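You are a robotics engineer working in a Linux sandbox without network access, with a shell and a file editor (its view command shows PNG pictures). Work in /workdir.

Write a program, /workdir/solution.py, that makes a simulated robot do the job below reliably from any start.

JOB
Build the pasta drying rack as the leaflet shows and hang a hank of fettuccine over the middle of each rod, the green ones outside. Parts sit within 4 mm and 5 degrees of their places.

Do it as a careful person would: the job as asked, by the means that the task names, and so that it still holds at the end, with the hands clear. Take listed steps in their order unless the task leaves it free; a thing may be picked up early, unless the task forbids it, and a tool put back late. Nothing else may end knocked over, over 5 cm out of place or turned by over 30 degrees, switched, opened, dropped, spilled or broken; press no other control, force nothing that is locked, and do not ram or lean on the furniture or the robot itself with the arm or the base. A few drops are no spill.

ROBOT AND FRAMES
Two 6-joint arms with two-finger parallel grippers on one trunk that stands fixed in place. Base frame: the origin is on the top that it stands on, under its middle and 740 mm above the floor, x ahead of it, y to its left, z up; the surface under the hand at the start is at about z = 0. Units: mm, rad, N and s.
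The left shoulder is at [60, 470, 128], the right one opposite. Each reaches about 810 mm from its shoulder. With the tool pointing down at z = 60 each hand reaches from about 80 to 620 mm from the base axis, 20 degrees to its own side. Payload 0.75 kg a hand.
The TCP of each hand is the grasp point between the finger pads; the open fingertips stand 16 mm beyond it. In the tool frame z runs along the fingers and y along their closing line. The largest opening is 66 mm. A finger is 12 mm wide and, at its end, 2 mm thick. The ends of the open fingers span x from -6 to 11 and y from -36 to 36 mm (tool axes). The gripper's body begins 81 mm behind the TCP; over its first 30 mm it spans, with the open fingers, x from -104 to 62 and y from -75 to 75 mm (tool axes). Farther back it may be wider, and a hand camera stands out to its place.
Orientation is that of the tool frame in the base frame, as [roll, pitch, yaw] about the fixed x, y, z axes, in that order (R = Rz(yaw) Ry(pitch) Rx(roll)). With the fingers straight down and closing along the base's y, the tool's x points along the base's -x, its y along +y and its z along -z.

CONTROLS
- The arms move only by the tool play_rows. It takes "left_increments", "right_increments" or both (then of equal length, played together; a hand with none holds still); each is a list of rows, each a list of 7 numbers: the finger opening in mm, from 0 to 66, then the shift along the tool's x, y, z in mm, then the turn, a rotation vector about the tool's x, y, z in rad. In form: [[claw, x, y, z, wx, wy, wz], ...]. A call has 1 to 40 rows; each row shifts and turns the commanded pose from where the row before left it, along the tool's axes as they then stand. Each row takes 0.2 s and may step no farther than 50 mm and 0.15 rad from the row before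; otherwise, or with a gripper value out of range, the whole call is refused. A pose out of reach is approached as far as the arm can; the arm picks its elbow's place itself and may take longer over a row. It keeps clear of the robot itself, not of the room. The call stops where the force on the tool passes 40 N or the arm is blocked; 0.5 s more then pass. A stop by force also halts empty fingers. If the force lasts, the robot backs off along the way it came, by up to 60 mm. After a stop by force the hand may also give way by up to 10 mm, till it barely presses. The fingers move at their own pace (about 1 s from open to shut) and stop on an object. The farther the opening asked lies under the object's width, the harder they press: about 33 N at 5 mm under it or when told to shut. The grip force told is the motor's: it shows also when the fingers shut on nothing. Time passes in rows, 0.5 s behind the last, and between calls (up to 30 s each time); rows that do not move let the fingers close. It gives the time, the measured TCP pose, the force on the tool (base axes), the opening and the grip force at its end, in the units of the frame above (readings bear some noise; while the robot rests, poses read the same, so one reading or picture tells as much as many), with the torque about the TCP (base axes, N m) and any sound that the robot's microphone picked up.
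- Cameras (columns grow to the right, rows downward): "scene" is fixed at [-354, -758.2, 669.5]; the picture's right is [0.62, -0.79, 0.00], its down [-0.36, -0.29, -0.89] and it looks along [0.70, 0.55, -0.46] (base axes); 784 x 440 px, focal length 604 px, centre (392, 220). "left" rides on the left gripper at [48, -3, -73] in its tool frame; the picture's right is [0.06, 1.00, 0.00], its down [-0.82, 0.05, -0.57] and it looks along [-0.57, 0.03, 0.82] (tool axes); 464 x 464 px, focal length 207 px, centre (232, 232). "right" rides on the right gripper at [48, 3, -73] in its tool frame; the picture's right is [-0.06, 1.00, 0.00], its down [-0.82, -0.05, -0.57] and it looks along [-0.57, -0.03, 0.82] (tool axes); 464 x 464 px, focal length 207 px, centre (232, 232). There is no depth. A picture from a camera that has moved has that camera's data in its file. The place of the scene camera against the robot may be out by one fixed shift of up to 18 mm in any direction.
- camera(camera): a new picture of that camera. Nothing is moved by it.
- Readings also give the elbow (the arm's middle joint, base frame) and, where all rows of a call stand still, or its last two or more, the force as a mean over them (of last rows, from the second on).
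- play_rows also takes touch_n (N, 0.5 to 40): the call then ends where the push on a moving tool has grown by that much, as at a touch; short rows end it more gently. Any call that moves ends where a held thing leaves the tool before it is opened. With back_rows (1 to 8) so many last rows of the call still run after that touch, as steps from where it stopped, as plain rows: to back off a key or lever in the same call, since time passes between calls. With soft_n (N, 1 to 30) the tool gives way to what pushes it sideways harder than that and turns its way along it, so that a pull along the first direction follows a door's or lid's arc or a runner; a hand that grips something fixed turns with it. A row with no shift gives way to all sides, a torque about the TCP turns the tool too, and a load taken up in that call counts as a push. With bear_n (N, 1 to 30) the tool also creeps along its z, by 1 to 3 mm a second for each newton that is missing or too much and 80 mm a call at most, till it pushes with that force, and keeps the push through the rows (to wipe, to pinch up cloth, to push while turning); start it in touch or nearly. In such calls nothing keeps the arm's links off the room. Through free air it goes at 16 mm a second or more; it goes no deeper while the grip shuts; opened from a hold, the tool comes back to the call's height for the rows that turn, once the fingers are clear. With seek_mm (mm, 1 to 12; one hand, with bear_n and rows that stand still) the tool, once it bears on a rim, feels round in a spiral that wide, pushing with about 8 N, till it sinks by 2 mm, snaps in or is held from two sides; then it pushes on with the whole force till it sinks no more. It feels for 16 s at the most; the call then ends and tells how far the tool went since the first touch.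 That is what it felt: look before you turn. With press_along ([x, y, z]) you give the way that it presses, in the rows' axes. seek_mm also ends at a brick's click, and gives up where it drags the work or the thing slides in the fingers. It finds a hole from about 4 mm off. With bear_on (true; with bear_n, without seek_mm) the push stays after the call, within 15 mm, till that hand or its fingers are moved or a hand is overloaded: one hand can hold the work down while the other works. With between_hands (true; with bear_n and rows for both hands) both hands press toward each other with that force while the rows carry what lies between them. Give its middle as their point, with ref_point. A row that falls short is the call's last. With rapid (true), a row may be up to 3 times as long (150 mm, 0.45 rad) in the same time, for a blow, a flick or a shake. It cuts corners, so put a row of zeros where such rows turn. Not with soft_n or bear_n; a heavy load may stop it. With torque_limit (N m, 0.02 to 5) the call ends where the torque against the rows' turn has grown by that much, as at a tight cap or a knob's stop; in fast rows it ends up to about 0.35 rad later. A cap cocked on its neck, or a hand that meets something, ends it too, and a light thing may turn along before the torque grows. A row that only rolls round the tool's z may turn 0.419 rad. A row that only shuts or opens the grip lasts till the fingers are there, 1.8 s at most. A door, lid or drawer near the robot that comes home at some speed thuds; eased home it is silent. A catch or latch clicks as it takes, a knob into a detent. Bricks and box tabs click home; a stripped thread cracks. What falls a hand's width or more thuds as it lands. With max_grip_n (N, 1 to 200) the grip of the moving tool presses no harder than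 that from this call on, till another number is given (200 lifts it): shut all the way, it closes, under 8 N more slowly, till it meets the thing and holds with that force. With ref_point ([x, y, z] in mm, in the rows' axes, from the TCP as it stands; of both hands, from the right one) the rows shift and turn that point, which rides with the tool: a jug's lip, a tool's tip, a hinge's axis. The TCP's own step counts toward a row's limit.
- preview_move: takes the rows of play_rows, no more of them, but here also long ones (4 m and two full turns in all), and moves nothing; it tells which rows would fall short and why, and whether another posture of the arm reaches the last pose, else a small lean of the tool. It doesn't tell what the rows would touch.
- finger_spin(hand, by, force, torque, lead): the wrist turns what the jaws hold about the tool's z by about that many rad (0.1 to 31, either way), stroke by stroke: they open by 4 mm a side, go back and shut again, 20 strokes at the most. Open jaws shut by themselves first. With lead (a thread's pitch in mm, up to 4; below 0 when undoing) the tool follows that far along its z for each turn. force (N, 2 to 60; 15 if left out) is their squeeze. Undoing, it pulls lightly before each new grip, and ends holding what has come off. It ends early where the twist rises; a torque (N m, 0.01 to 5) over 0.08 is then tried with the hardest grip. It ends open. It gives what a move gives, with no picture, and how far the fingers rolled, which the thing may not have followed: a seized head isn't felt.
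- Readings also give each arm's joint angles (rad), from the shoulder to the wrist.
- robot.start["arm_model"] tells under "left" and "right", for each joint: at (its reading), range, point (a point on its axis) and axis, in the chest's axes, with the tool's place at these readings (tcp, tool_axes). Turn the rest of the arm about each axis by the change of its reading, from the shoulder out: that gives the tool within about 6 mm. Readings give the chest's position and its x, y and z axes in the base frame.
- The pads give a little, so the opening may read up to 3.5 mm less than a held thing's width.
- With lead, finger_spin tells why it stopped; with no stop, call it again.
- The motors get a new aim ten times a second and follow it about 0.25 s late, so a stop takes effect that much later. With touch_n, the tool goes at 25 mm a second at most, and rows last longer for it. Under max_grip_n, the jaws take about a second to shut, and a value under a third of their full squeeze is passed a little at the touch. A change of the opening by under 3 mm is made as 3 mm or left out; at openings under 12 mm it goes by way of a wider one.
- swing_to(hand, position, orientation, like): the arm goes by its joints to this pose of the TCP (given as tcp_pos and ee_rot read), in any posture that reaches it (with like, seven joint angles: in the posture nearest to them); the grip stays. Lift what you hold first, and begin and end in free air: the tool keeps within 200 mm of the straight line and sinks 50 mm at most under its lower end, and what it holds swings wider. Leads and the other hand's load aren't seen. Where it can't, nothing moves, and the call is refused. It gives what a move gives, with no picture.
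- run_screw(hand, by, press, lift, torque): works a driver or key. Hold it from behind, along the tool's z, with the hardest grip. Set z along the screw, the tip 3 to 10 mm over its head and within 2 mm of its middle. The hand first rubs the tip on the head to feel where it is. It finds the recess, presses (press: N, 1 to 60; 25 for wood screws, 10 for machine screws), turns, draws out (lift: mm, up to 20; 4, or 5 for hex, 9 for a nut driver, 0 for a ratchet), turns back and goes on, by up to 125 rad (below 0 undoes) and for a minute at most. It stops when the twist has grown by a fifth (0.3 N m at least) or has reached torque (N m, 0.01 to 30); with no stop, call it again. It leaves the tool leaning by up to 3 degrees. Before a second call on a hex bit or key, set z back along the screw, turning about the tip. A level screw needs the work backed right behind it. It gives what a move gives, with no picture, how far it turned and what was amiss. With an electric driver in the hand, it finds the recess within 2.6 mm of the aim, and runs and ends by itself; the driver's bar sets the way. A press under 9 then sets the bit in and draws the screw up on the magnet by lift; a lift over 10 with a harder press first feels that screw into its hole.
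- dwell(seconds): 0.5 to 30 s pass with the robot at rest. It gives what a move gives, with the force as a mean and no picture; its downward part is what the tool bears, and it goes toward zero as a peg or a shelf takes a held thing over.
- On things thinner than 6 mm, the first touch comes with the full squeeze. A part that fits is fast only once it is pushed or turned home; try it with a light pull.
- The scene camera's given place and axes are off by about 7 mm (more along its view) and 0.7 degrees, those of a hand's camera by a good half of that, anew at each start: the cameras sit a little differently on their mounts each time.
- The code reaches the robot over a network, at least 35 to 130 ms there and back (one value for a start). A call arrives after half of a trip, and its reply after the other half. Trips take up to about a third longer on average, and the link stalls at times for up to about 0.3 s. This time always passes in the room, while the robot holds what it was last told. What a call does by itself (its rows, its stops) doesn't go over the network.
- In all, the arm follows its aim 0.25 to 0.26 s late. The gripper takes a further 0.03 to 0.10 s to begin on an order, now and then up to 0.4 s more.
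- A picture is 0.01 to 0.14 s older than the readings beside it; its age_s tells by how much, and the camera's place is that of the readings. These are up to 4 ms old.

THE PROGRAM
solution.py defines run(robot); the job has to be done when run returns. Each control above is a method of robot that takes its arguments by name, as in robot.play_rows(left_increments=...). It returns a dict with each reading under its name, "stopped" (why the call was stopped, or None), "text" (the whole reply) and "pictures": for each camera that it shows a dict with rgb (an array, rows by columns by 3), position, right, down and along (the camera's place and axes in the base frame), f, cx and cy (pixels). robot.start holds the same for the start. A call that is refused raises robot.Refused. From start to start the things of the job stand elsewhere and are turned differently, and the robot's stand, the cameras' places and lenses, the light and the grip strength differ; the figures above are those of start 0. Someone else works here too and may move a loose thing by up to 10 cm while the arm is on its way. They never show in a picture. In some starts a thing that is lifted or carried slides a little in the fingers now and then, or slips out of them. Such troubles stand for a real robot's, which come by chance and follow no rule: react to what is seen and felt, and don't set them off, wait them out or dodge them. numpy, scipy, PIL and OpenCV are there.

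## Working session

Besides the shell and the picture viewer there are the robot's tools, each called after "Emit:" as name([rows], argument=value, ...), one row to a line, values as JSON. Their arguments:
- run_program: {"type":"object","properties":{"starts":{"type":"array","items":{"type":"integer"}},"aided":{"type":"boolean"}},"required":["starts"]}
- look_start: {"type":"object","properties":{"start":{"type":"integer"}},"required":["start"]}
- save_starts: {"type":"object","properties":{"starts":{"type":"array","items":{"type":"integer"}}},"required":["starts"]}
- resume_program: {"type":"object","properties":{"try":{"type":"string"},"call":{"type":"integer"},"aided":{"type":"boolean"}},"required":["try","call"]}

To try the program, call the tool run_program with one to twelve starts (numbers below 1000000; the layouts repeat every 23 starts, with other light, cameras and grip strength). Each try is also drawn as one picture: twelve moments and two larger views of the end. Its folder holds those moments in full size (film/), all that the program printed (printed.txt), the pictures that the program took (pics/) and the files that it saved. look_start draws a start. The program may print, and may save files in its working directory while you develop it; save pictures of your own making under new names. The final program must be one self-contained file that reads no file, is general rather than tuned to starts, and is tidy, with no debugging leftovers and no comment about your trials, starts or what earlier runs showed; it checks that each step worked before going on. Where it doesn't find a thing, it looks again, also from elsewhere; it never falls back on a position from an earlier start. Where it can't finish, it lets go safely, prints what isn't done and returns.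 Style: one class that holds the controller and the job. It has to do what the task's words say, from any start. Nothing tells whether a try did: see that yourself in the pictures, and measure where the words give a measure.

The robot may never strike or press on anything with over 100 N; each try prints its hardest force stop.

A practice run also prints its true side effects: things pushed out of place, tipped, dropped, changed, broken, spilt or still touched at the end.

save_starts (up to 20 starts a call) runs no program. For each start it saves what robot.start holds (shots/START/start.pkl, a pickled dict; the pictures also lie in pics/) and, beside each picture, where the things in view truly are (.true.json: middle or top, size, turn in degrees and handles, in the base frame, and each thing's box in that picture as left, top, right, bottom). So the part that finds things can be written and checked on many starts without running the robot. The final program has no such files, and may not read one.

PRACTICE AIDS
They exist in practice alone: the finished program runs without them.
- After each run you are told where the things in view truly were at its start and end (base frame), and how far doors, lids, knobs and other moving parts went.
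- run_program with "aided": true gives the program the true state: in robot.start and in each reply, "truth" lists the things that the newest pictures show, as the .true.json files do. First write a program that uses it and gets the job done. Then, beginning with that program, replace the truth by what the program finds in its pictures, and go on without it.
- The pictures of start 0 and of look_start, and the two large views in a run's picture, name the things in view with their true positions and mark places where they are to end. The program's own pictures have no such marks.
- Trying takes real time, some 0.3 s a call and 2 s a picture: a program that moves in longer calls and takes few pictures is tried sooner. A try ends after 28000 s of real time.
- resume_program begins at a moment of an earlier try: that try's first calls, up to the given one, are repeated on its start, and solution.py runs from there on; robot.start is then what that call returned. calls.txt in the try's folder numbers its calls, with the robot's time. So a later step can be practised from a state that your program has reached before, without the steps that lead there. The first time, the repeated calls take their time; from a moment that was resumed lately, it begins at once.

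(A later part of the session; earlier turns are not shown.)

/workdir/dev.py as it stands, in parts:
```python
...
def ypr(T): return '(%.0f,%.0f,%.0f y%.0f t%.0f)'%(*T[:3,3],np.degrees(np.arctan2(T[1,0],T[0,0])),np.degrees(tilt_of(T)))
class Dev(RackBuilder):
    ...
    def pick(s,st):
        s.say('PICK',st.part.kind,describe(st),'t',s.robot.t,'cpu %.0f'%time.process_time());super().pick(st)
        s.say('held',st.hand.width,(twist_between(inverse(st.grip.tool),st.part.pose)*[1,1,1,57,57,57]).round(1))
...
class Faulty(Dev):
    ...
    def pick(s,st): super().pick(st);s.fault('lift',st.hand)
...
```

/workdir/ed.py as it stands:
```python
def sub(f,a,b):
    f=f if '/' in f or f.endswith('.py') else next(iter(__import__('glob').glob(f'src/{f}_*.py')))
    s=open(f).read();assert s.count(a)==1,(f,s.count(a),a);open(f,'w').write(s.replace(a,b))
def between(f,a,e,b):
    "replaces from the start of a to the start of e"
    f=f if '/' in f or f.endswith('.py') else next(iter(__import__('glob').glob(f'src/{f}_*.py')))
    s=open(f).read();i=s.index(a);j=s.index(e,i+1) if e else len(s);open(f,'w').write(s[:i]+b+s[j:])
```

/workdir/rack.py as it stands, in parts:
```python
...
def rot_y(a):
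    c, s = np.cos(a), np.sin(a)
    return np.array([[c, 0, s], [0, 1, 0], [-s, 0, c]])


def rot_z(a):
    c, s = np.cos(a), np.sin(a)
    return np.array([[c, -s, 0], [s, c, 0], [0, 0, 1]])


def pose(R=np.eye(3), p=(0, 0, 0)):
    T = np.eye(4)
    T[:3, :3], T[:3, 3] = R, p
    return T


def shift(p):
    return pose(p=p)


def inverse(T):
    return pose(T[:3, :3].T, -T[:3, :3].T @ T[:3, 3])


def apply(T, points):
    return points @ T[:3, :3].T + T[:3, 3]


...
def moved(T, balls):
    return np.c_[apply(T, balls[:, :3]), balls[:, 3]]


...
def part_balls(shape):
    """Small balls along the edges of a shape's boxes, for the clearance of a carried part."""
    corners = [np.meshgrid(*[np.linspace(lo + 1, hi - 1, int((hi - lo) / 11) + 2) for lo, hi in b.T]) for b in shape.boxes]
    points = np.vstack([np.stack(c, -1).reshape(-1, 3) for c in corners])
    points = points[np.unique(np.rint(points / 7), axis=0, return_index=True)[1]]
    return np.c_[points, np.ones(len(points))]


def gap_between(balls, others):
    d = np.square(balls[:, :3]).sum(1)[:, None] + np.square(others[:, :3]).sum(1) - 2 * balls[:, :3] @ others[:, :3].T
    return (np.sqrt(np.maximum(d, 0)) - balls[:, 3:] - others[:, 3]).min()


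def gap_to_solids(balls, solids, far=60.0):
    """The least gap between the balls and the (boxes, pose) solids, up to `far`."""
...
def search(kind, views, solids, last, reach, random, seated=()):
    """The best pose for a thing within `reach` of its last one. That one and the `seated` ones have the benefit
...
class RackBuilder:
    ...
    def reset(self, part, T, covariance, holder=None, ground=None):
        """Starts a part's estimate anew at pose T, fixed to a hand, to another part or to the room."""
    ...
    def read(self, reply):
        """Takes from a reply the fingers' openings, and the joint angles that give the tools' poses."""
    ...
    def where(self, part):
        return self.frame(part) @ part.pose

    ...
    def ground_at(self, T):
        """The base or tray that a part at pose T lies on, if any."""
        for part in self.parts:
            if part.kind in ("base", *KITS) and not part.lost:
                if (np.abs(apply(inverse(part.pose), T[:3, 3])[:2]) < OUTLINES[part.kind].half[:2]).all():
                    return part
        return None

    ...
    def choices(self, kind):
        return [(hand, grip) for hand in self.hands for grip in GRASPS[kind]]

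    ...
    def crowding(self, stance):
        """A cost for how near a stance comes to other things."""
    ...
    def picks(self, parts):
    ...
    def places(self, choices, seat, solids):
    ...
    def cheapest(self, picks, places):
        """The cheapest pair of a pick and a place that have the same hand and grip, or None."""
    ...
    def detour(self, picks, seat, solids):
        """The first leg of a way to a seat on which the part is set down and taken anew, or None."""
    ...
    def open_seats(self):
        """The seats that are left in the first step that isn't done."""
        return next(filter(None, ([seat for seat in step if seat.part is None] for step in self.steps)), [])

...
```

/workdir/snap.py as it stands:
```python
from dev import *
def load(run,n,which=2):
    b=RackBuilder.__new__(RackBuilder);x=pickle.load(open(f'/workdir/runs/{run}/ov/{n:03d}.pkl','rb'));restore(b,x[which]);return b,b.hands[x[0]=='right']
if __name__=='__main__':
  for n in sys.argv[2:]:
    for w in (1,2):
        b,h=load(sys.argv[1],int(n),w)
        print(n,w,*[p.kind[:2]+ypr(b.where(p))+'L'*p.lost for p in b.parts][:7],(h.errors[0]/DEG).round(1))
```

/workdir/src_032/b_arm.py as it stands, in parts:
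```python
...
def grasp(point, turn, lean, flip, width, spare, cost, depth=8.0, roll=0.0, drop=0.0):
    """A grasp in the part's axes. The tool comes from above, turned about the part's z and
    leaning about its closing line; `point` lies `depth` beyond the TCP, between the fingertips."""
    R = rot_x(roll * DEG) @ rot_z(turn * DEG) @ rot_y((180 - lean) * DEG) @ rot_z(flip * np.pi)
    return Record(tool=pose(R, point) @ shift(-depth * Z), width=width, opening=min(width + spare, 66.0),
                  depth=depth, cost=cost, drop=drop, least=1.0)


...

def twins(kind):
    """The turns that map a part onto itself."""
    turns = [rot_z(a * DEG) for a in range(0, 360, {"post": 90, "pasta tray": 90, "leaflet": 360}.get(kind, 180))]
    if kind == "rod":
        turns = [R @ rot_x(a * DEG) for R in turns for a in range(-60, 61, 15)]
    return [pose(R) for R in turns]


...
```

View /workdir/v/a.jpg

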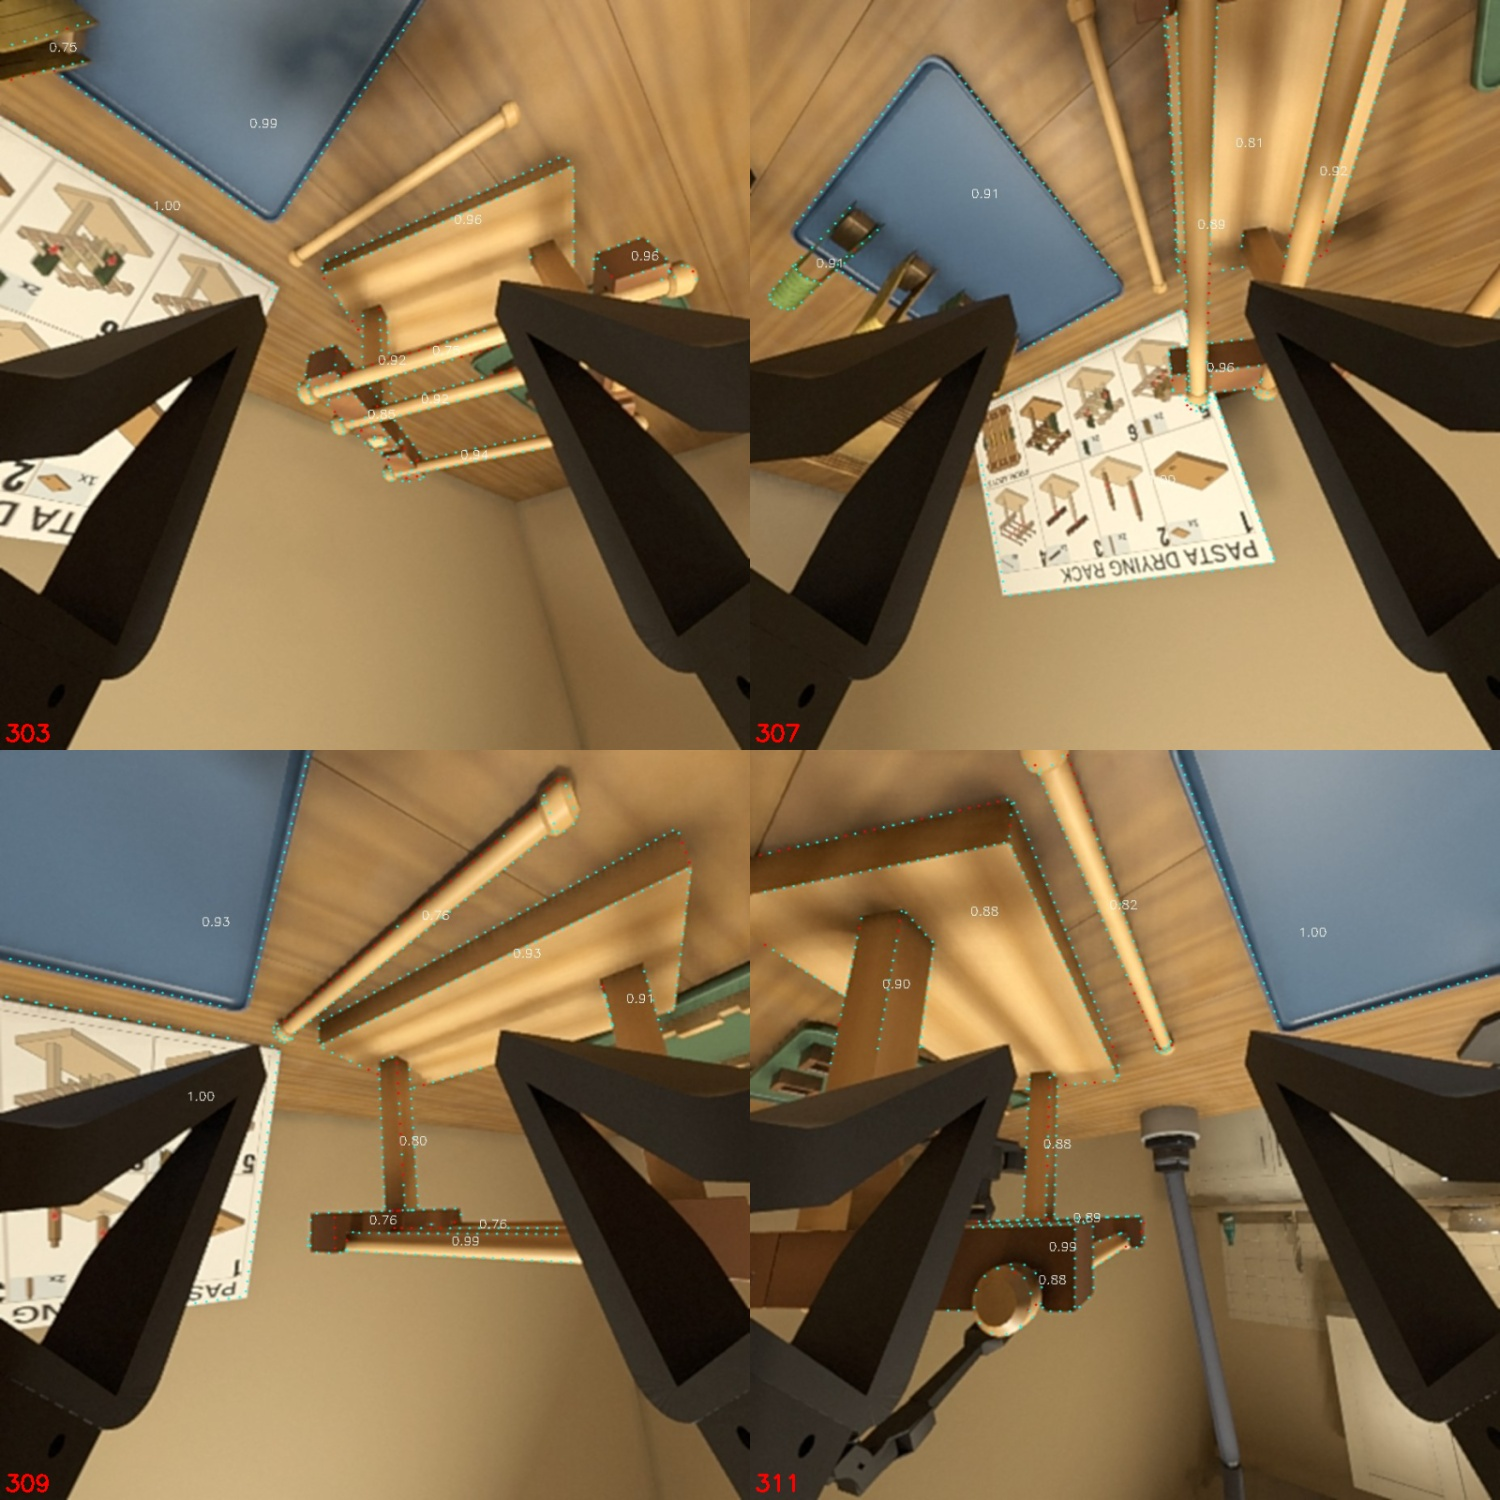

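```bash
cd /workdir; cat > gb.py <<'E'
"how often a part that lies near the rack has a plan"
import sys,glob,re
from snap import *
def stages(run):
    L=open(f'runs/{run}/log.txt').read().split('\n');out=[];look=None
    for l in L:
        w=l.split()
        if len(w)>1 and w[1]=='look': look=int(w[0])
        if len(w)>1 and w[1]=='PICK': out.append((look,' '.join(w[2:4]) if w[3]=='hank' else w[2]))
    return out
def case(run,call,kind,rng):
    b,_=load(run,call);seats=b.open_seats()
    if not seats or seats[0].kind!=kind or any(h.load for h in b.hands): return None
    loose=[p for p in b.parts if p.kind==kind and not p.seat and not p.lost]
    part=loose[rng.integers(len(loose))];solids=b.solids(but=[part]);balls=part_balls(part.shape)
    for _ in range(500):
        rests=OUTLINES[kind].rests;turn,height=rests[1] if len(rests)>1 else rests[0]
        if kind=='bar' and rng.random()<.75: turn=rot_y(rng.integers(1,4)*np.pi/2)
        at=apply(b.base.pose,np.r_[rng.uniform(-200,200),rng.uniform(-170,170),0])
        T=pose(rot_z(rng.uniform(0,7))@turn,[*at[:2],height]);g=b.ground_at(T)
        T[2,3]+=(24 if g is b.base else 4) if g else 0
        if gap_to_solids(moved(shift(2*Z)@T,balls),solids)>0 and gap_between(moved(T,balls),TRUNK_BALLS)>0: break
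    b.reset(part,T,np.eye(6),ground=g);return b,part,seats
def plan(b,part,seats):
    solids=b.solids(but=[part]);picks=b.picks([part]);n=sum(np.isfinite(b.crowding(s)) for s in picks)
    if not n: return 'nopick'
    for seat in seats:
        if b.cheapest(picks,b.places(b.choices(part.kind),seat,solids)): return 'direct'
    return 'detour' if b.detour(picks,seats[0],solids) else 'noway'
if __name__=='__main__':
    from collections import Counter
    C={}
    for i,d in enumerate(sorted(glob.glob('runs/033_*/log.txt'))[int(sys.argv[1])::2]):
        run=d.split('/')[1]
        for call,kind in stages(run):
            if not re.search(sys.argv[2],kind): continue
            for k in range(int(sys.argv[3])):
                c=case(run,call,kind,np.random.default_rng([call,k]))
                if not c: break
                t=time.time();r=plan(*c);C.setdefault(kind,Counter())[r]+=1
                if r.startswith('no'):
                    b,p,_=c;D=inverse(b.base.pose)@b.where(p)
                    print(run,call,k,kind,r,'in base',ypr(D),'at',b.where(p)[:3,3].round(),'%.0fs'%(time.time()-t),flush=True)
    print(C)
E
(timeout 550 python3 gb.py 0 . 1 > o1.txt 2>&1 & timeout 550 python3 gb.py 1 . 1 > o2.txt 2>&1; wait); cat o1.txt o2.txt | sort -k4,5 | cut -c1-330
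```

```text
{'post': Counter({'direct': 5, 'nopick': 1}), 'bar': Counter({'nopick': 9, 'direct': 5}), 'rod': Counter({'nopick': 14, 'direct': 6, 'noway': 3, 'detour': 1}), 'yellow hank': Counter({'nopick': 9, 'detour': 3, 'direct': 1}), 'green hank': Counter({'nopick': 9, 'direct': 2, 'detour': 1})}
{'post': Counter({'direct': 5, 'nopick': 3, 'detour': 1}), 'bar': Counter({'nopick': 10, 'direct': 4}), 'rod': Counter({'direct': 13, 'nopick': 10, 'noway': 1}), 'yellow hank': Counter({'nopick': 8, 'direct': 3}), 'green hank': Counter({'nopick': 9, 'detour': 1})}
033_start145 176 0 bar nopick in base (-25,-56,25 y-97 t90) at [ 309. -200.   37.] 0s
033_start145 191 0 bar nopick in base (114,36,25 y-159 t180) at [424. -82.  37.] 0s
033_start147 110 0 bar nopick in base (-94,-148,1 y99 t180) at [ 229. -126.   13.] 0s
033_start147 142 0 bar nopick in base (-121,-105,1 y46 t90) at [222. -76.  13.] 0s
033_start149 108 0 bar nopick in base (22,-31,25 y-105 t180) at [281. -63.  37.] 0s
033_start150 131 0 bar nopick in base (115,67,25 y90 t0) at [ 163. -151.   37.] 0s
033_start150 96 0 bar nopick in base (19,-3,25 y139 t90) at [229. -53.  37.] 0s
033_start151 122 0 bar nopick in base (54,45,25 y-162 t90) at [303. -62.  37.] 0s
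033_start151 137 0 bar nopick in base (-29,43,25 y-155 t90) at [385. -81.  37.] 0s
033_start151 163 0 bar nopick in base (-189,23,1 y155 t0) at [ 543. -102.   13.] 0s
033_start152 129 0 bar nopick in base (-101,-153,1 y59 t90) at [121.  37.  13.] 0s
033_start152 99 0 bar nopick in base (22,-11,25 y150 t180) at [273. -73.  37.] 0s
033_start153 135 0 bar nopick in base (-134,-132,0 y-168 t90) at [126. 106.  13.] 0s
033_start154 142 0 bar nopick in base (-148,-134,1 y86 t180) at [ 562. -163.   13.] 0s
033_start154 97 0 bar nopick in base (93,165,2 y-63 t180) at [211.  -4.  13.] 0s
033_start155 97 0 bar nopick in base (8,163,2 y51 t90) at [488.  36.  13.] 0s
033_start156 104 0 bar nopick in base (24,21,25 y-127 t90) at [ 363. -105.   37.] 0s
033_start156 129 0 bar nopick in base (159,133,2 y173 t180) at [ 538. -111.   13.] 0s
033_start156 158 0 bar nopick in base (111,32,26 y-80 t0) at [ 435. -155.   37.] 0s
033_start145 509 0 green hank nopick in base (185,-112,1 y34 t90) at [ 527. -210.   12.] 0s
033_start145 537 0 green hank nopick in base (-56,38,24 y66 t90) at [ 257. -116.   36.] 0s
033_start146 354 0 green hank nopick in base (-181,-112,-1 y-51 t90) at [ 495. -112.   12.] 0s
033_start146 388 0 green hank nopick in base (-170,-107,-0 y129 t90) at [ 484. -114.   12.] 0s
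033_start148 396 0 green hank nopick in base (25,21,24 y-81 t90) at [270. -77.  36.] 0s
033_start149 436 0 green hank nopick in base (179,165,-1 y163 t90) at [510.  43.  12.] 0s
033_start149 470 0 green hank nopick in base (-15,-131,-0 y100 t90) at [ 204. -134.   12.] 0s
033_start150 394 0 green hank nopick in base (118,-146,0 y5 t90) at [88. 50. 12.] 0s
033_start151 427 0 green hank nopick in base (186,97,1 y101 t90) at [163. -76.  12.] 0s
033_start151 466 0 green hank nopick in base (200,65,1 y58 t90) at [156. -42.  12.] 0s
033_start152 458 0 green hank nopick in base (-75,-139,-0 y122 t90) at [136.  15.  12.] 0s
033_start152 490 0 green hank nopick in base (-71,-170,-0 y122 t90) at [107.   8.  12.] 0s
033_start153 346 0 green hank nopick in base (47,-143,-0 y142 t90) at [ 96. -72.  12.] 0s
033_start153 380 0 green hank nopick in base (-113,-161,-1 y2 t90) at [95. 88. 12.] 0s
033_start154 411 0 green hank nopick in base (160,169,1 y-163 t90) at [189.  61.  12.] 0s
033_start154 444 0 green hank nopick in base (-43,7,24 y-25 t90) at [397. -94.  36.] 0s
033_start155 419 0 green hank nopick in base (-20,-52,25 y-115 t90) at [295. -67.  36.] 0s
033_start156 465 0 green hank nopick in base (-27,-41,25 y8 t90) at [ 283. -117.   36.] 0s
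033_start149 44 0 post nopick in base (-97,-32,23 y55 t90) at [176. -10.  35.] 0s
033_start149 72 0 post nopick in base (181,139,-1 y166 t90) at [500.  17.  11.] 0s
033_start151 46 0 post nopick in base (110,4,23 y136 t90) at [262.  -4.  35.] 0s
033_start154 64 0 post nopick in base (78,-154,-1 y-79 t90) at [524.  61.  11.] 0s
033_start146 213 0 rod nopick in base (82,-32,21 y-9 t0) at [ 221. -137.   33.] 0s
033_start147 177 0 rod nopick in base (61,-1,21 y-44 t0) at [429. -53.  33.] 0s
033_start147 274 0 rod nopick in base (28,51,21 y43 t0) at [420.   7.  33.] 0s
033_start148 163 0 rod nopick in base (-67,35,21 y133 t0) at [361. -93.  33.] 0s
033_start148 187 0 rod nopick in base (-60,2,21 y-57 t0) at [355. -59.  33.] 0s
033_start148 252 0 rod nopick in base (25,8,21 y145 t0) at [270. -63.  33.] 0s
033_start149 237 0 rod nopick in base (41,-19,21 y-112 t0) at [304. -61.  33.] 0s
033_start150 164 0 rod nopick in base (-58,-45,21 y-135 t0) at [288.  13.  33.] 0s
033_start150 214 0 rod nopick in base (68,20,21 y84 t0) at [191. -90.  33.] 0s
033_start151 283 0 rod nopick in base (98,-61,21 y19 t0) at [288.  54.  33.] 0s
033_start152 160 0 rod nopick in base (36,-49,21 y-17 t0) at [237. -89.  33.] 0s
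033_start152 187 0 rod nopick in base (73,-3,21 y100 t0) at [ 285. -122.   33.] 0s
033_start153 218 0 rod nopick in base (8,-68,20 y19 t0) at [175. -43.  33.] 0s
033_start153 244 0 rod nopick in base (-28,-120,-4 y9 t0) at [127.  -2.   9.] 0s
033_start154 177 0 rod nopick in base (-75,31,21 y112 t0) at [ 382. -132.   33.] 0s
033_start154 232 0 rod nopick in base (67,17,21 y4 t0) at [361.   8.  33.] 0s
033_start154 256 0 rod nopick in base (35,6,21 y131 t0) at [380. -20.  33.] 0s
033_start155 158 0 rod nopick in base (112,32,22 y-67 t0) at [ 441. -124.   33.] 0s
033_start155 181 0 rod nopick in base (36,-17,22 y-64 t0) at [357. -91.  33.] 0s
033_start155 205 0 rod nopick in base (-8,-68,22 y-4 t0) at [290. -85.  33.] 0s
033_start155 229 0 rod nopick in base (-79,41,22 y-149 t0) at [338.  36.  33.] 0s
033_start156 192 0 rod nopick in base (72,17,22 y82 t0) at [ 396. -140.   33.] 0s
033_start156 221 0 rod nopick in base (-120,-136,-3 y-58 t0) at [ 151. -126.    9.] 0s
033_start156 274 0 rod nopick in base (147,21,-2 y87 t0) at [ 455. -187.    9.] 0s
033_start145 334 0 rod noway in base (-73,-63,22 y126 t0) at [ 264. -218.   33.] 3s
033_start146 147 0 rod noway in base (110,-74,21 y-128 t0) at [202. -90.  33.] 3s
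033_start150 191 0 rod noway in base (36,64,21 y-83 t0) at [ 235. -121.   33.] 3s
033_start150 251 0 rod noway in base (-51,35,21 y-99 t0) at [308. -65.  33.] 3s
033_start146 283 0 yellow hank nopick in base (-195,-145,-1 y-78 t90) at [515. -81.  12.] 0s
033_start146 316 0 yellow hank nopick in base (199,-152,0 y-142 t90) at [130.   5.  12.] 0s
033_start148 330 0 yellow hank nopick in base (194,144,0 y152 t90) at [  99. -196.   12.] 0s
033_start149 381 0 yellow hank nopick in base (123,151,-1 y24 t90) at [453.  56.  12.] 0s
033_start150 312 0 yellow hank nopick in base (20,-47,24 y26 t90) at [215. -11.  36.] 0s
033_start151 313 0 yellow hank nopick in base (45,-60,24 y-123 t90) at [339.  39.  36.] 0s
033_start151 345 0 yellow hank nopick in base (171,83,1 y-159 t90) at [180. -65.  12.] 0s
033_start151 361 0 yellow hank nopick in base (-25,9,24 y-61 t90) at [388. -45.  36.] 0s
033_start152 308 0 yellow hank nopick in base (19,119,-1 y-73 t90) at [402. -57.  12.] 0s
033_start152 340 0 yellow hank nopick in base (67,160,-1 y-42 t90) at [ 447. -101.   12.] 0s
033_start153 273 0 yellow hank nopick in base (-28,137,-0 y76 t90) at [383. -28.  12.] 0s
033_start153 307 0 yellow hank nopick in base (53,59,24 y-0 t90) at [ 297. -100.   36.] 0s
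033_start154 334 0 yellow hank nopick in base (-39,-152,-0 y23 t90) at [551. -52.  12.] 0s
033_start154 369 0 yellow hank nopick in base (-70,-165,-0 y-103 t90) at [572. -78.  12.] 0s
033_start155 313 0 yellow hank nopick in base (45,-60,25 y97 t90) at [ 326. -123.   36.] 0s
033_start155 345 0 yellow hank nopick in base (59,-35,25 y15 t90) at [ 355. -120.   36.] 0s
033_start156 357 0 yellow hank nopick in base (-15,-21,25 y51 t90) at [ 306. -110.   36.] 0s
```

```bash
cd /workdir; python3 - <<'E'
import glob,re
for f in sorted(glob.glob('runs/*/log.txt')):
    L=open(f).read().split('\n');fault=-99;pick=''
    if 'DROP' in ''.join(L): continue
    for i,l in enumerate(L):
        w=l.split()
        if len(w)<2: continue
        if w[1]=='FAULT': fault=int(w[0])
        if w[1]=='PICK': pick=l
        if w[1]=='TROUBLE' and 'left the tool' in l:
            nxt=[x for x in L[i:i+40] if ' FIND ' in x or ' found ' in x][:2]
            print(f[5:17],re.sub(r' c[\d.+]+ at',' ',pick.split(' t ')[0]),'|',w[0],re.findall(r'row \d+',l),'|',*[x.split(' ',2)[2] for x in nxt])
E
grep -l "left the tool" runs/028*/printed.txt; ls runs | cut -c1-3 | uniq -c | tail -14 | tr '\n' ' '
```

```text
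026_start37/ 130 PICK bar r w47 l15  [ 325. -248.   17.] | 139 ['row 5'] | bar (325,-224,137 y-89 t2) (326,-253,18 y-90 t0)
029_start112 368 PICK green hank r w22 l15  [ 232. -479.   59.] | 377 ['row 7'] | green hank (233,-479,101 y-94 t0) (233,-455,61 y-96 t0)
032_start130 114 PICK bar r w47 l31  [ 318. -298.   17.] | 121 ['row 8'] | bar (319,-296,57 y-90 t1) (317,-297,17 y-89 t0)
032_start132 298 PICK yellow hank r w22 l30  [ 412. -404.   57.] | 305 ['row 8'] | yellow hank (411,-402,97 y-90 t0) (412,-421,59 y-91 t0)
033_start154 312 PICK yellow hank r w22 l30  [ 414. -401.   59.] | 319 ['row 8'] | yellow hank (414,-400,98 y-90 t0) (415,-414,60 y-93 t1)
033_start156 104 PICK bar r w47 l31  [ 321. -376.   17.] | 114 ['row 6'] | bar (325,-368,137 y94 t4) (322,-371,17 y88 t1)
runs/028_start100/printed.txt
runs/028_start107/printed.txt
runs/028_start110/printed.txt
      1 020       1 021      12 022       6 023       6 024       6 025       7 026       8 027      12 028       4 029       6 030       6 031      12 032      12 033 
```

```bash
cd /workdir; python3 - <<'E'
from ed import *
sub('gb.py',"""        T=pose(rot_z(rng""","""        if len(sys.argv)>4: at=b.where(part)[:3,3]+rng.normal(size=3)*60
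        T=pose(rot_z(rng""")
E
(timeout 550 python3 gb.py 0 . 1 h > o1.txt 2>&1 & timeout 550 python3 gb.py 1 . 1 h > o2.txt 2>&1; wait); cat o1.txt o2.txt | sort -k4,5 | cut -c5-330 | sed 's/in base ([^t]*t/(t/'
```

```text
st': Counter({'direct': 4, 'detour': 1, 'nopick': 1}), 'bar': Counter({'nopick': 14}), 'rod': Counter({'direct': 19, 'nopick': 4, 'detour': 1}), 'yellow hank': Counter({'nopick': 11, 'noway': 1, 'detour': 1}), 'green hank': Counter({'nopick': 9, 'direct': 2, 'noway': 1})}
st': Counter({'direct': 4, 'nopick': 3, 'detour': 2}), 'bar': Counter({'nopick': 12, 'direct': 2}), 'rod': Counter({'direct': 18, 'nopick': 6}), 'yellow hank': Counter({'nopick': 9, 'direct': 1, 'detour': 1}), 'green hank': Counter({'nopick': 7, 'detour': 2, 'direct': 1})}
start145 176 0 bar nopick (t90) at [ 350. -341.   17.] 0s
start145 191 0 bar nopick (t0) at [ 317. -318.   17.] 0s
start145 223 0 bar nopick (t180) at [ 345. -319.   17.] 0s
start146 101 0 bar nopick (t180) at [ 401. -266.   37.] 0s
start146 122 0 bar nopick (t90) at [ 302. -399.   17.] 0s
start148 132 0 bar nopick (t90) at [ 327. -275.   17.] 0s
start148 98 0 bar nopick (t90) at [ 291. -101.   37.] 0s
start149 108 0 bar nopick (t90) at [ 193. -139.   13.] 0s
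start149 135 0 bar nopick (t90) at [ 342. -237.   17.] 0s
start150 131 0 bar nopick (t90) at [ 320. -306.   17.] 0s
start150 96 0 bar nopick (t90) at [ 314. -285.   17.] 0s
start151 122 0 bar nopick (t180) at [ 365. -163.   13.] 0s
start151 137 0 bar nopick (t0) at [ 307. -170.   13.] 0s
start151 163 0 bar nopick (t180) at [ 308. -309.   17.] 0s
start152 129 0 bar nopick (t90) at [405. -67.  13.] 0s
start152 99 0 bar nopick (t90) at [ 136. -375.   13.] 0s
start153 135 0 bar nopick (t90) at [ 329. -254.   17.] 0s
start153 98 0 bar nopick (t90) at [ 301. -170.   37.] 0s
start154 113 0 bar nopick (t180) at [226. -28.  13.] 0s
start154 142 0 bar nopick (t180) at [ 338. -324.   17.] 0s
start154 97 0 bar nopick (t90) at [ 355. -190.   37.] 0s
start155 125 0 bar nopick (t180) at [ 319. -271.   17.] 0s
start155 97 0 bar nopick (t90) at [ 371. -149.   37.] 0s
start156 104 0 bar nopick (t180) at [ 364. -373.   17.] 0s
start156 129 0 bar nopick (t90) at [ 241. -246.   13.] 0s
start156 158 0 bar nopick (t180) at [ 412. -349.   17.] 0s
start145 537 0 green hank nopick (t90) at [ 147. -459.   12.] 0s
start146 388 0 green hank nopick (t90) at [ 137. -514.   12.] 0s
start148 368 0 green hank nopick (t90) at [ 332. -503.   12.] 0s
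start148 396 0 green hank nopick (t90) at [ 156. -421.   12.] 0s
start149 436 0 green hank nopick (t90) at [ 285. -499.   12.] 0s
start149 470 0 green hank nopick (t90) at [ 147. -389.   12.] 0s
start150 355 0 green hank nopick (t90) at [ 177. -466.   12.] 0s
start150 394 0 green hank noway (t90) at [ 153. -268.   12.] 3s
start151 427 0 green hank nopick (t90) at [ 372. -511.   12.] 0s
start151 466 0 green hank nopick (t90) at [ 364. -506.   12.] 0s
start152 458 0 green hank nopick (t90) at [ 114. -444.   12.] 0s
start152 490 0 green hank nopick (t90) at [  18. -400.   12.] 0s
start153 346 0 green hank nopick (t90) at [ 148. -481.   12.] 0s
start153 380 0 green hank nopick (t90) at [ 125. -341.   12.] 0s
start154 411 0 green hank nopick (t90) at [  56. -490.   12.] 0s
start154 444 0 green hank nopick (t90) at [ 158. -456.   12.] 0s
start156 465 0 green hank nopick (t90) at [ 145. -441.   12.] 0s
start147 46 0 post nopick (t90) at [521. 172.  11.] 0s
start149 44 0 post nopick (t90) at [497.  79.  11.] 0s
start151 46 0 post nopick (t90) at [525. 189.  11.] 0s
start156 69 0 post nopick (t90) at [572. 158.  11.] 0s
start147 207 0 rod nopick (t0) at [163. 237.   9.] 0s
start147 251 0 rod nopick (t0) at [117. 300.   9.] 0s
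start148 187 0 rod nopick (t0) at [100. 186.   9.] 0s
start150 164 0 rod nopick (t0) at [269.  69.   9.] 0s
start151 228 0 rod nopick (t0) at [233.  85.   9.] 0s
start151 283 0 rod nopick (t0) at [122. 191.   9.] 0s
start152 187 0 rod nopick (t0) at [105. 185.   9.] 0s
start153 194 0 rod nopick (t0) at [265.  32.  33.] 0s
start153 218 0 rod nopick (t0) at [ 99. 253.   9.] 0s
start154 208 0 rod nopick (t0) at [425. 312.  13.] 0s
start145 437 0 yellow hank nopick (t90) at [ 440. -605.   12.] 0s
start146 283 0 yellow hank nopick (t90) at [ 246. -612.   12.] 0s
start146 316 0 yellow hank nopick (t90) at [ 274. -623.   12.] 0s
start148 298 0 yellow hank nopick (t90) at [ 329. -302.   16.] 0s
start148 330 0 yellow hank nopick (t90) at [ 305. -318.   16.] 0s
start149 348 0 yellow hank nopick (t90) at [ 423. -490.   12.] 0s
start149 381 0 yellow hank nopick (t90) at [ 375. -481.   12.] 0s
start150 279 0 yellow hank nopick (t90) at [ 487. -350.   12.] 0s
start150 312 0 yellow hank nopick (t90) at [ 259. -490.   12.] 0s
start151 313 0 yellow hank nopick (t90) at [ 394. -504.   12.] 0s
start151 345 0 yellow hank nopick (t90) at [ 579. -367.   12.] 0s
start151 361 0 yellow hank nopick (t90) at [ 484. -269.   12.] 0s
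start152 308 0 yellow hank noway (t90) at [ 311. -515.   12.] 3s
start152 340 0 yellow hank nopick (t90) at [ 135. -357.   12.] 0s
start153 273 0 yellow hank nopick (t90) at [ 151. -444.   12.] 0s
start153 307 0 yellow hank nopick (t90) at [ 381. -500.   12.] 0s
start154 312 0 yellow hank nopick (t90) at [ 331. -318.   16.] 0s
start154 334 0 yellow hank nopick (t90) at [ 438. -533.   12.] 0s
start154 369 0 yellow hank nopick (t90) at [ 388. -531.   12.] 0s
start155 313 0 yellow hank nopick (t90) at [ 263. -307.   16.] 0s
start156 357 0 yellow hank nopick (t90) at [ 376. -394.   16.] 0s
```

```bash
cd /workdir; cp -r src src_033; cat > e6.py <<'E'
from ed import *
sub('b','''def twins(kind):''','''def list_spare_grasps(kind):
    """Grasps that serve only to move a part that lies awkwardly: all along it, from all sides."""
    def across(point, side, width, spare, rolls=(0,)):
        return [grasp(0 * Z, 0, lean, flip, width, spare, abs(abs(lean) - 45) / 60 + 0.3 * flip + norm(point) / 80, 11, roll, final=False)
                for lean in range(-75, 76, 15) for flip in (0, 1) for roll in rolls]

    return []


def twins(kind):''')
E
sed -n 1,100p src/b_arm.py
```

```text
# ---------------------------------------------------------------- the arms

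UPPER_ARM = np.array([59.55, 0, 300])
FOREARM, HAND = 300.0, 199.72
JOINT_AXES = (Z, Y, Y, Z, Y, Z)
JOINT_TURNS = (rot_z, rot_y, rot_y, rot_z, rot_y, rot_z)
JOINT_LOW = np.array([-1.29, -1.5, 0.45, -2.9, 0.3, -2.9])
JOINT_HIGH = np.array([1.29, 1.17, 2.85, 2.9, 2.0, 2.9])


def chain(shoulder, q):
    """The tool's pose, the joints' axes and places, and the links' orientations."""
    R, p = np.eye(3), shoulder
    axes, places, links = [], [], []
    for turn, axis, angle, link in zip(JOINT_TURNS, JOINT_AXES, q, (0 * Z, UPPER_ARM, 0 * Z, FOREARM * Z, 0 * Z, HAND * Z)):
        axes.append(R @ axis)
        places.append(p)
        R = R @ turn(angle)
        p = p + R @ link
        links.append(R)
    return pose(R, p), np.array(axes), np.array(places), links


def forward(shoulder, q):
    return chain(shoulder, q)[0]


def joint_twists(shoulder, q):
    _, axes, places, _ = chain(shoulder, q)
    return np.vstack([np.cross(places, axes).T, axes.T])


def tool_twists(shoulder, q):
    return adjoint(inverse(forward(shoulder, q))) @ joint_twists(shoulder, q)


def gravity_torques(shoulder, q):
    """Roughly the torque (N m) that the arm's own weight puts on each joint."""
    T, axes, places, _ = chain(shoulder, q)
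    weights = ((2, 8.0, (places[1] + places[2]) / 2), (4, 9.0, (places[2] + places[4]) / 2),
               (6, 8.0, (places[4] + T[:3, 3]) / 2))
    return sum((np.arange(6) < joints) * -force * np.cross(axes, at - places)[:, 2]
               for joints, force, at in weights) / 1000


def solve(shoulder, T, overrun=0.0):
    """Joint angles (elbow up, wrist bent down) for a tool pose, or None if out of reach.
    A joint that would pass its end by less than `overrun` stays at that end."""
    wrist = T[:3, 3] - HAND * T[:3, 2] - shoulder
    upper, lean = norm(UPPER_ARM), np.arctan2(UPPER_ARM[0], UPPER_ARM[2])
    cosine = (wrist @ wrist - upper ** 2 - FOREARM ** 2) / (2 * upper * FOREARM)
    if abs(cosine) > 1:
        return None
    bend, waist = np.arccos(cosine), np.arctan2(wrist[1], wrist[0])
    lift = (np.arctan2(norm(wrist[:2]), wrist[2]) - lean
            - np.arctan2(FOREARM * np.sin(bend), upper + FOREARM * cosine))
    W = (rot_z(waist) @ rot_y(lift + bend + lean)).T @ T[:3, :3]
    q = np.array([waist, lift, bend + lean, np.arctan2(W[1, 2], W[0, 2]),
                  np.arccos(np.clip(W[2, 2], -1, 1)), np.arctan2(W[2, 1], -W[2, 0])])
    within = np.clip(q, JOINT_LOW, JOINT_HIGH)
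    return within if np.abs(q - within).max() <= overrun else None


def strain(q):
    """Zero in an easy posture; grows near full stretch, a straight wrist and the joints' ends."""
    room = np.minimum(q - JOINT_LOW, JOINT_HIGH - q) / [0.1, 0.2, 0.45, 0.5, 0.55, 0.4]
    return np.square(np.maximum(1 - room, 0)).sum()


def beads(a, b, radius, end_radius=None):
    """Balls (x, y, z, radius) strung from a to b."""
    a, b = np.r_[a, radius], np.r_[b, end_radius or radius]
    return np.linspace(a, b, int(norm(b[:3] - a[:3]) / (0.55 * (a[3] + b[3]))) + 2)


def finger_balls():
    rows = []
    for z, x0, x1, gap, radius in ((14.7, -3.5, 5, 0, 1.3), (11, -4, 5, 0.4, 1.8), (6, -5, 5, 0.9, 2.7),
                                   (0, -6, 5, 1.5, 3.8), (-8, -7.5, 6, 2.3, 5.4), (-18, -9, 7.5, 3.3, 7.4),
                                   (-31, -11, 11, 4.6, 10), (-47, -15, 17, 6, 12), (-66, -10, 11, 7, 12)):
        rows.append(beads((x0, gap + radius, z), (x1, gap + radius, z), radius))
    return np.vstack(rows)


FINGER_BALLS = finger_balls()
BODY_BALLS = np.vstack([beads((x, -63, -90), (x, 63, -90), 13) for x in (-5, 8)]
                       + [beads((25, 0, -86), (51, 0, -83), 8, 13)]
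                       + [beads((-40, y, -122), (-86, y, -120), 21) for y in (-8, 8)]
                       + [beads((0, y, -125), (0, y, -200), 30) for y in (-8, 8)])
TRUNK_BALLS = beads((0, 0, 10), (-25, 0, 170), 62, 45)


def gripper_balls(opening):
    finger = FINGER_BALLS + [0, opening / 2, 0, 0]
    return np.vstack([finger, finger * [1, -1, 1, 1], BODY_BALLS])


def moved(T, balls):
```

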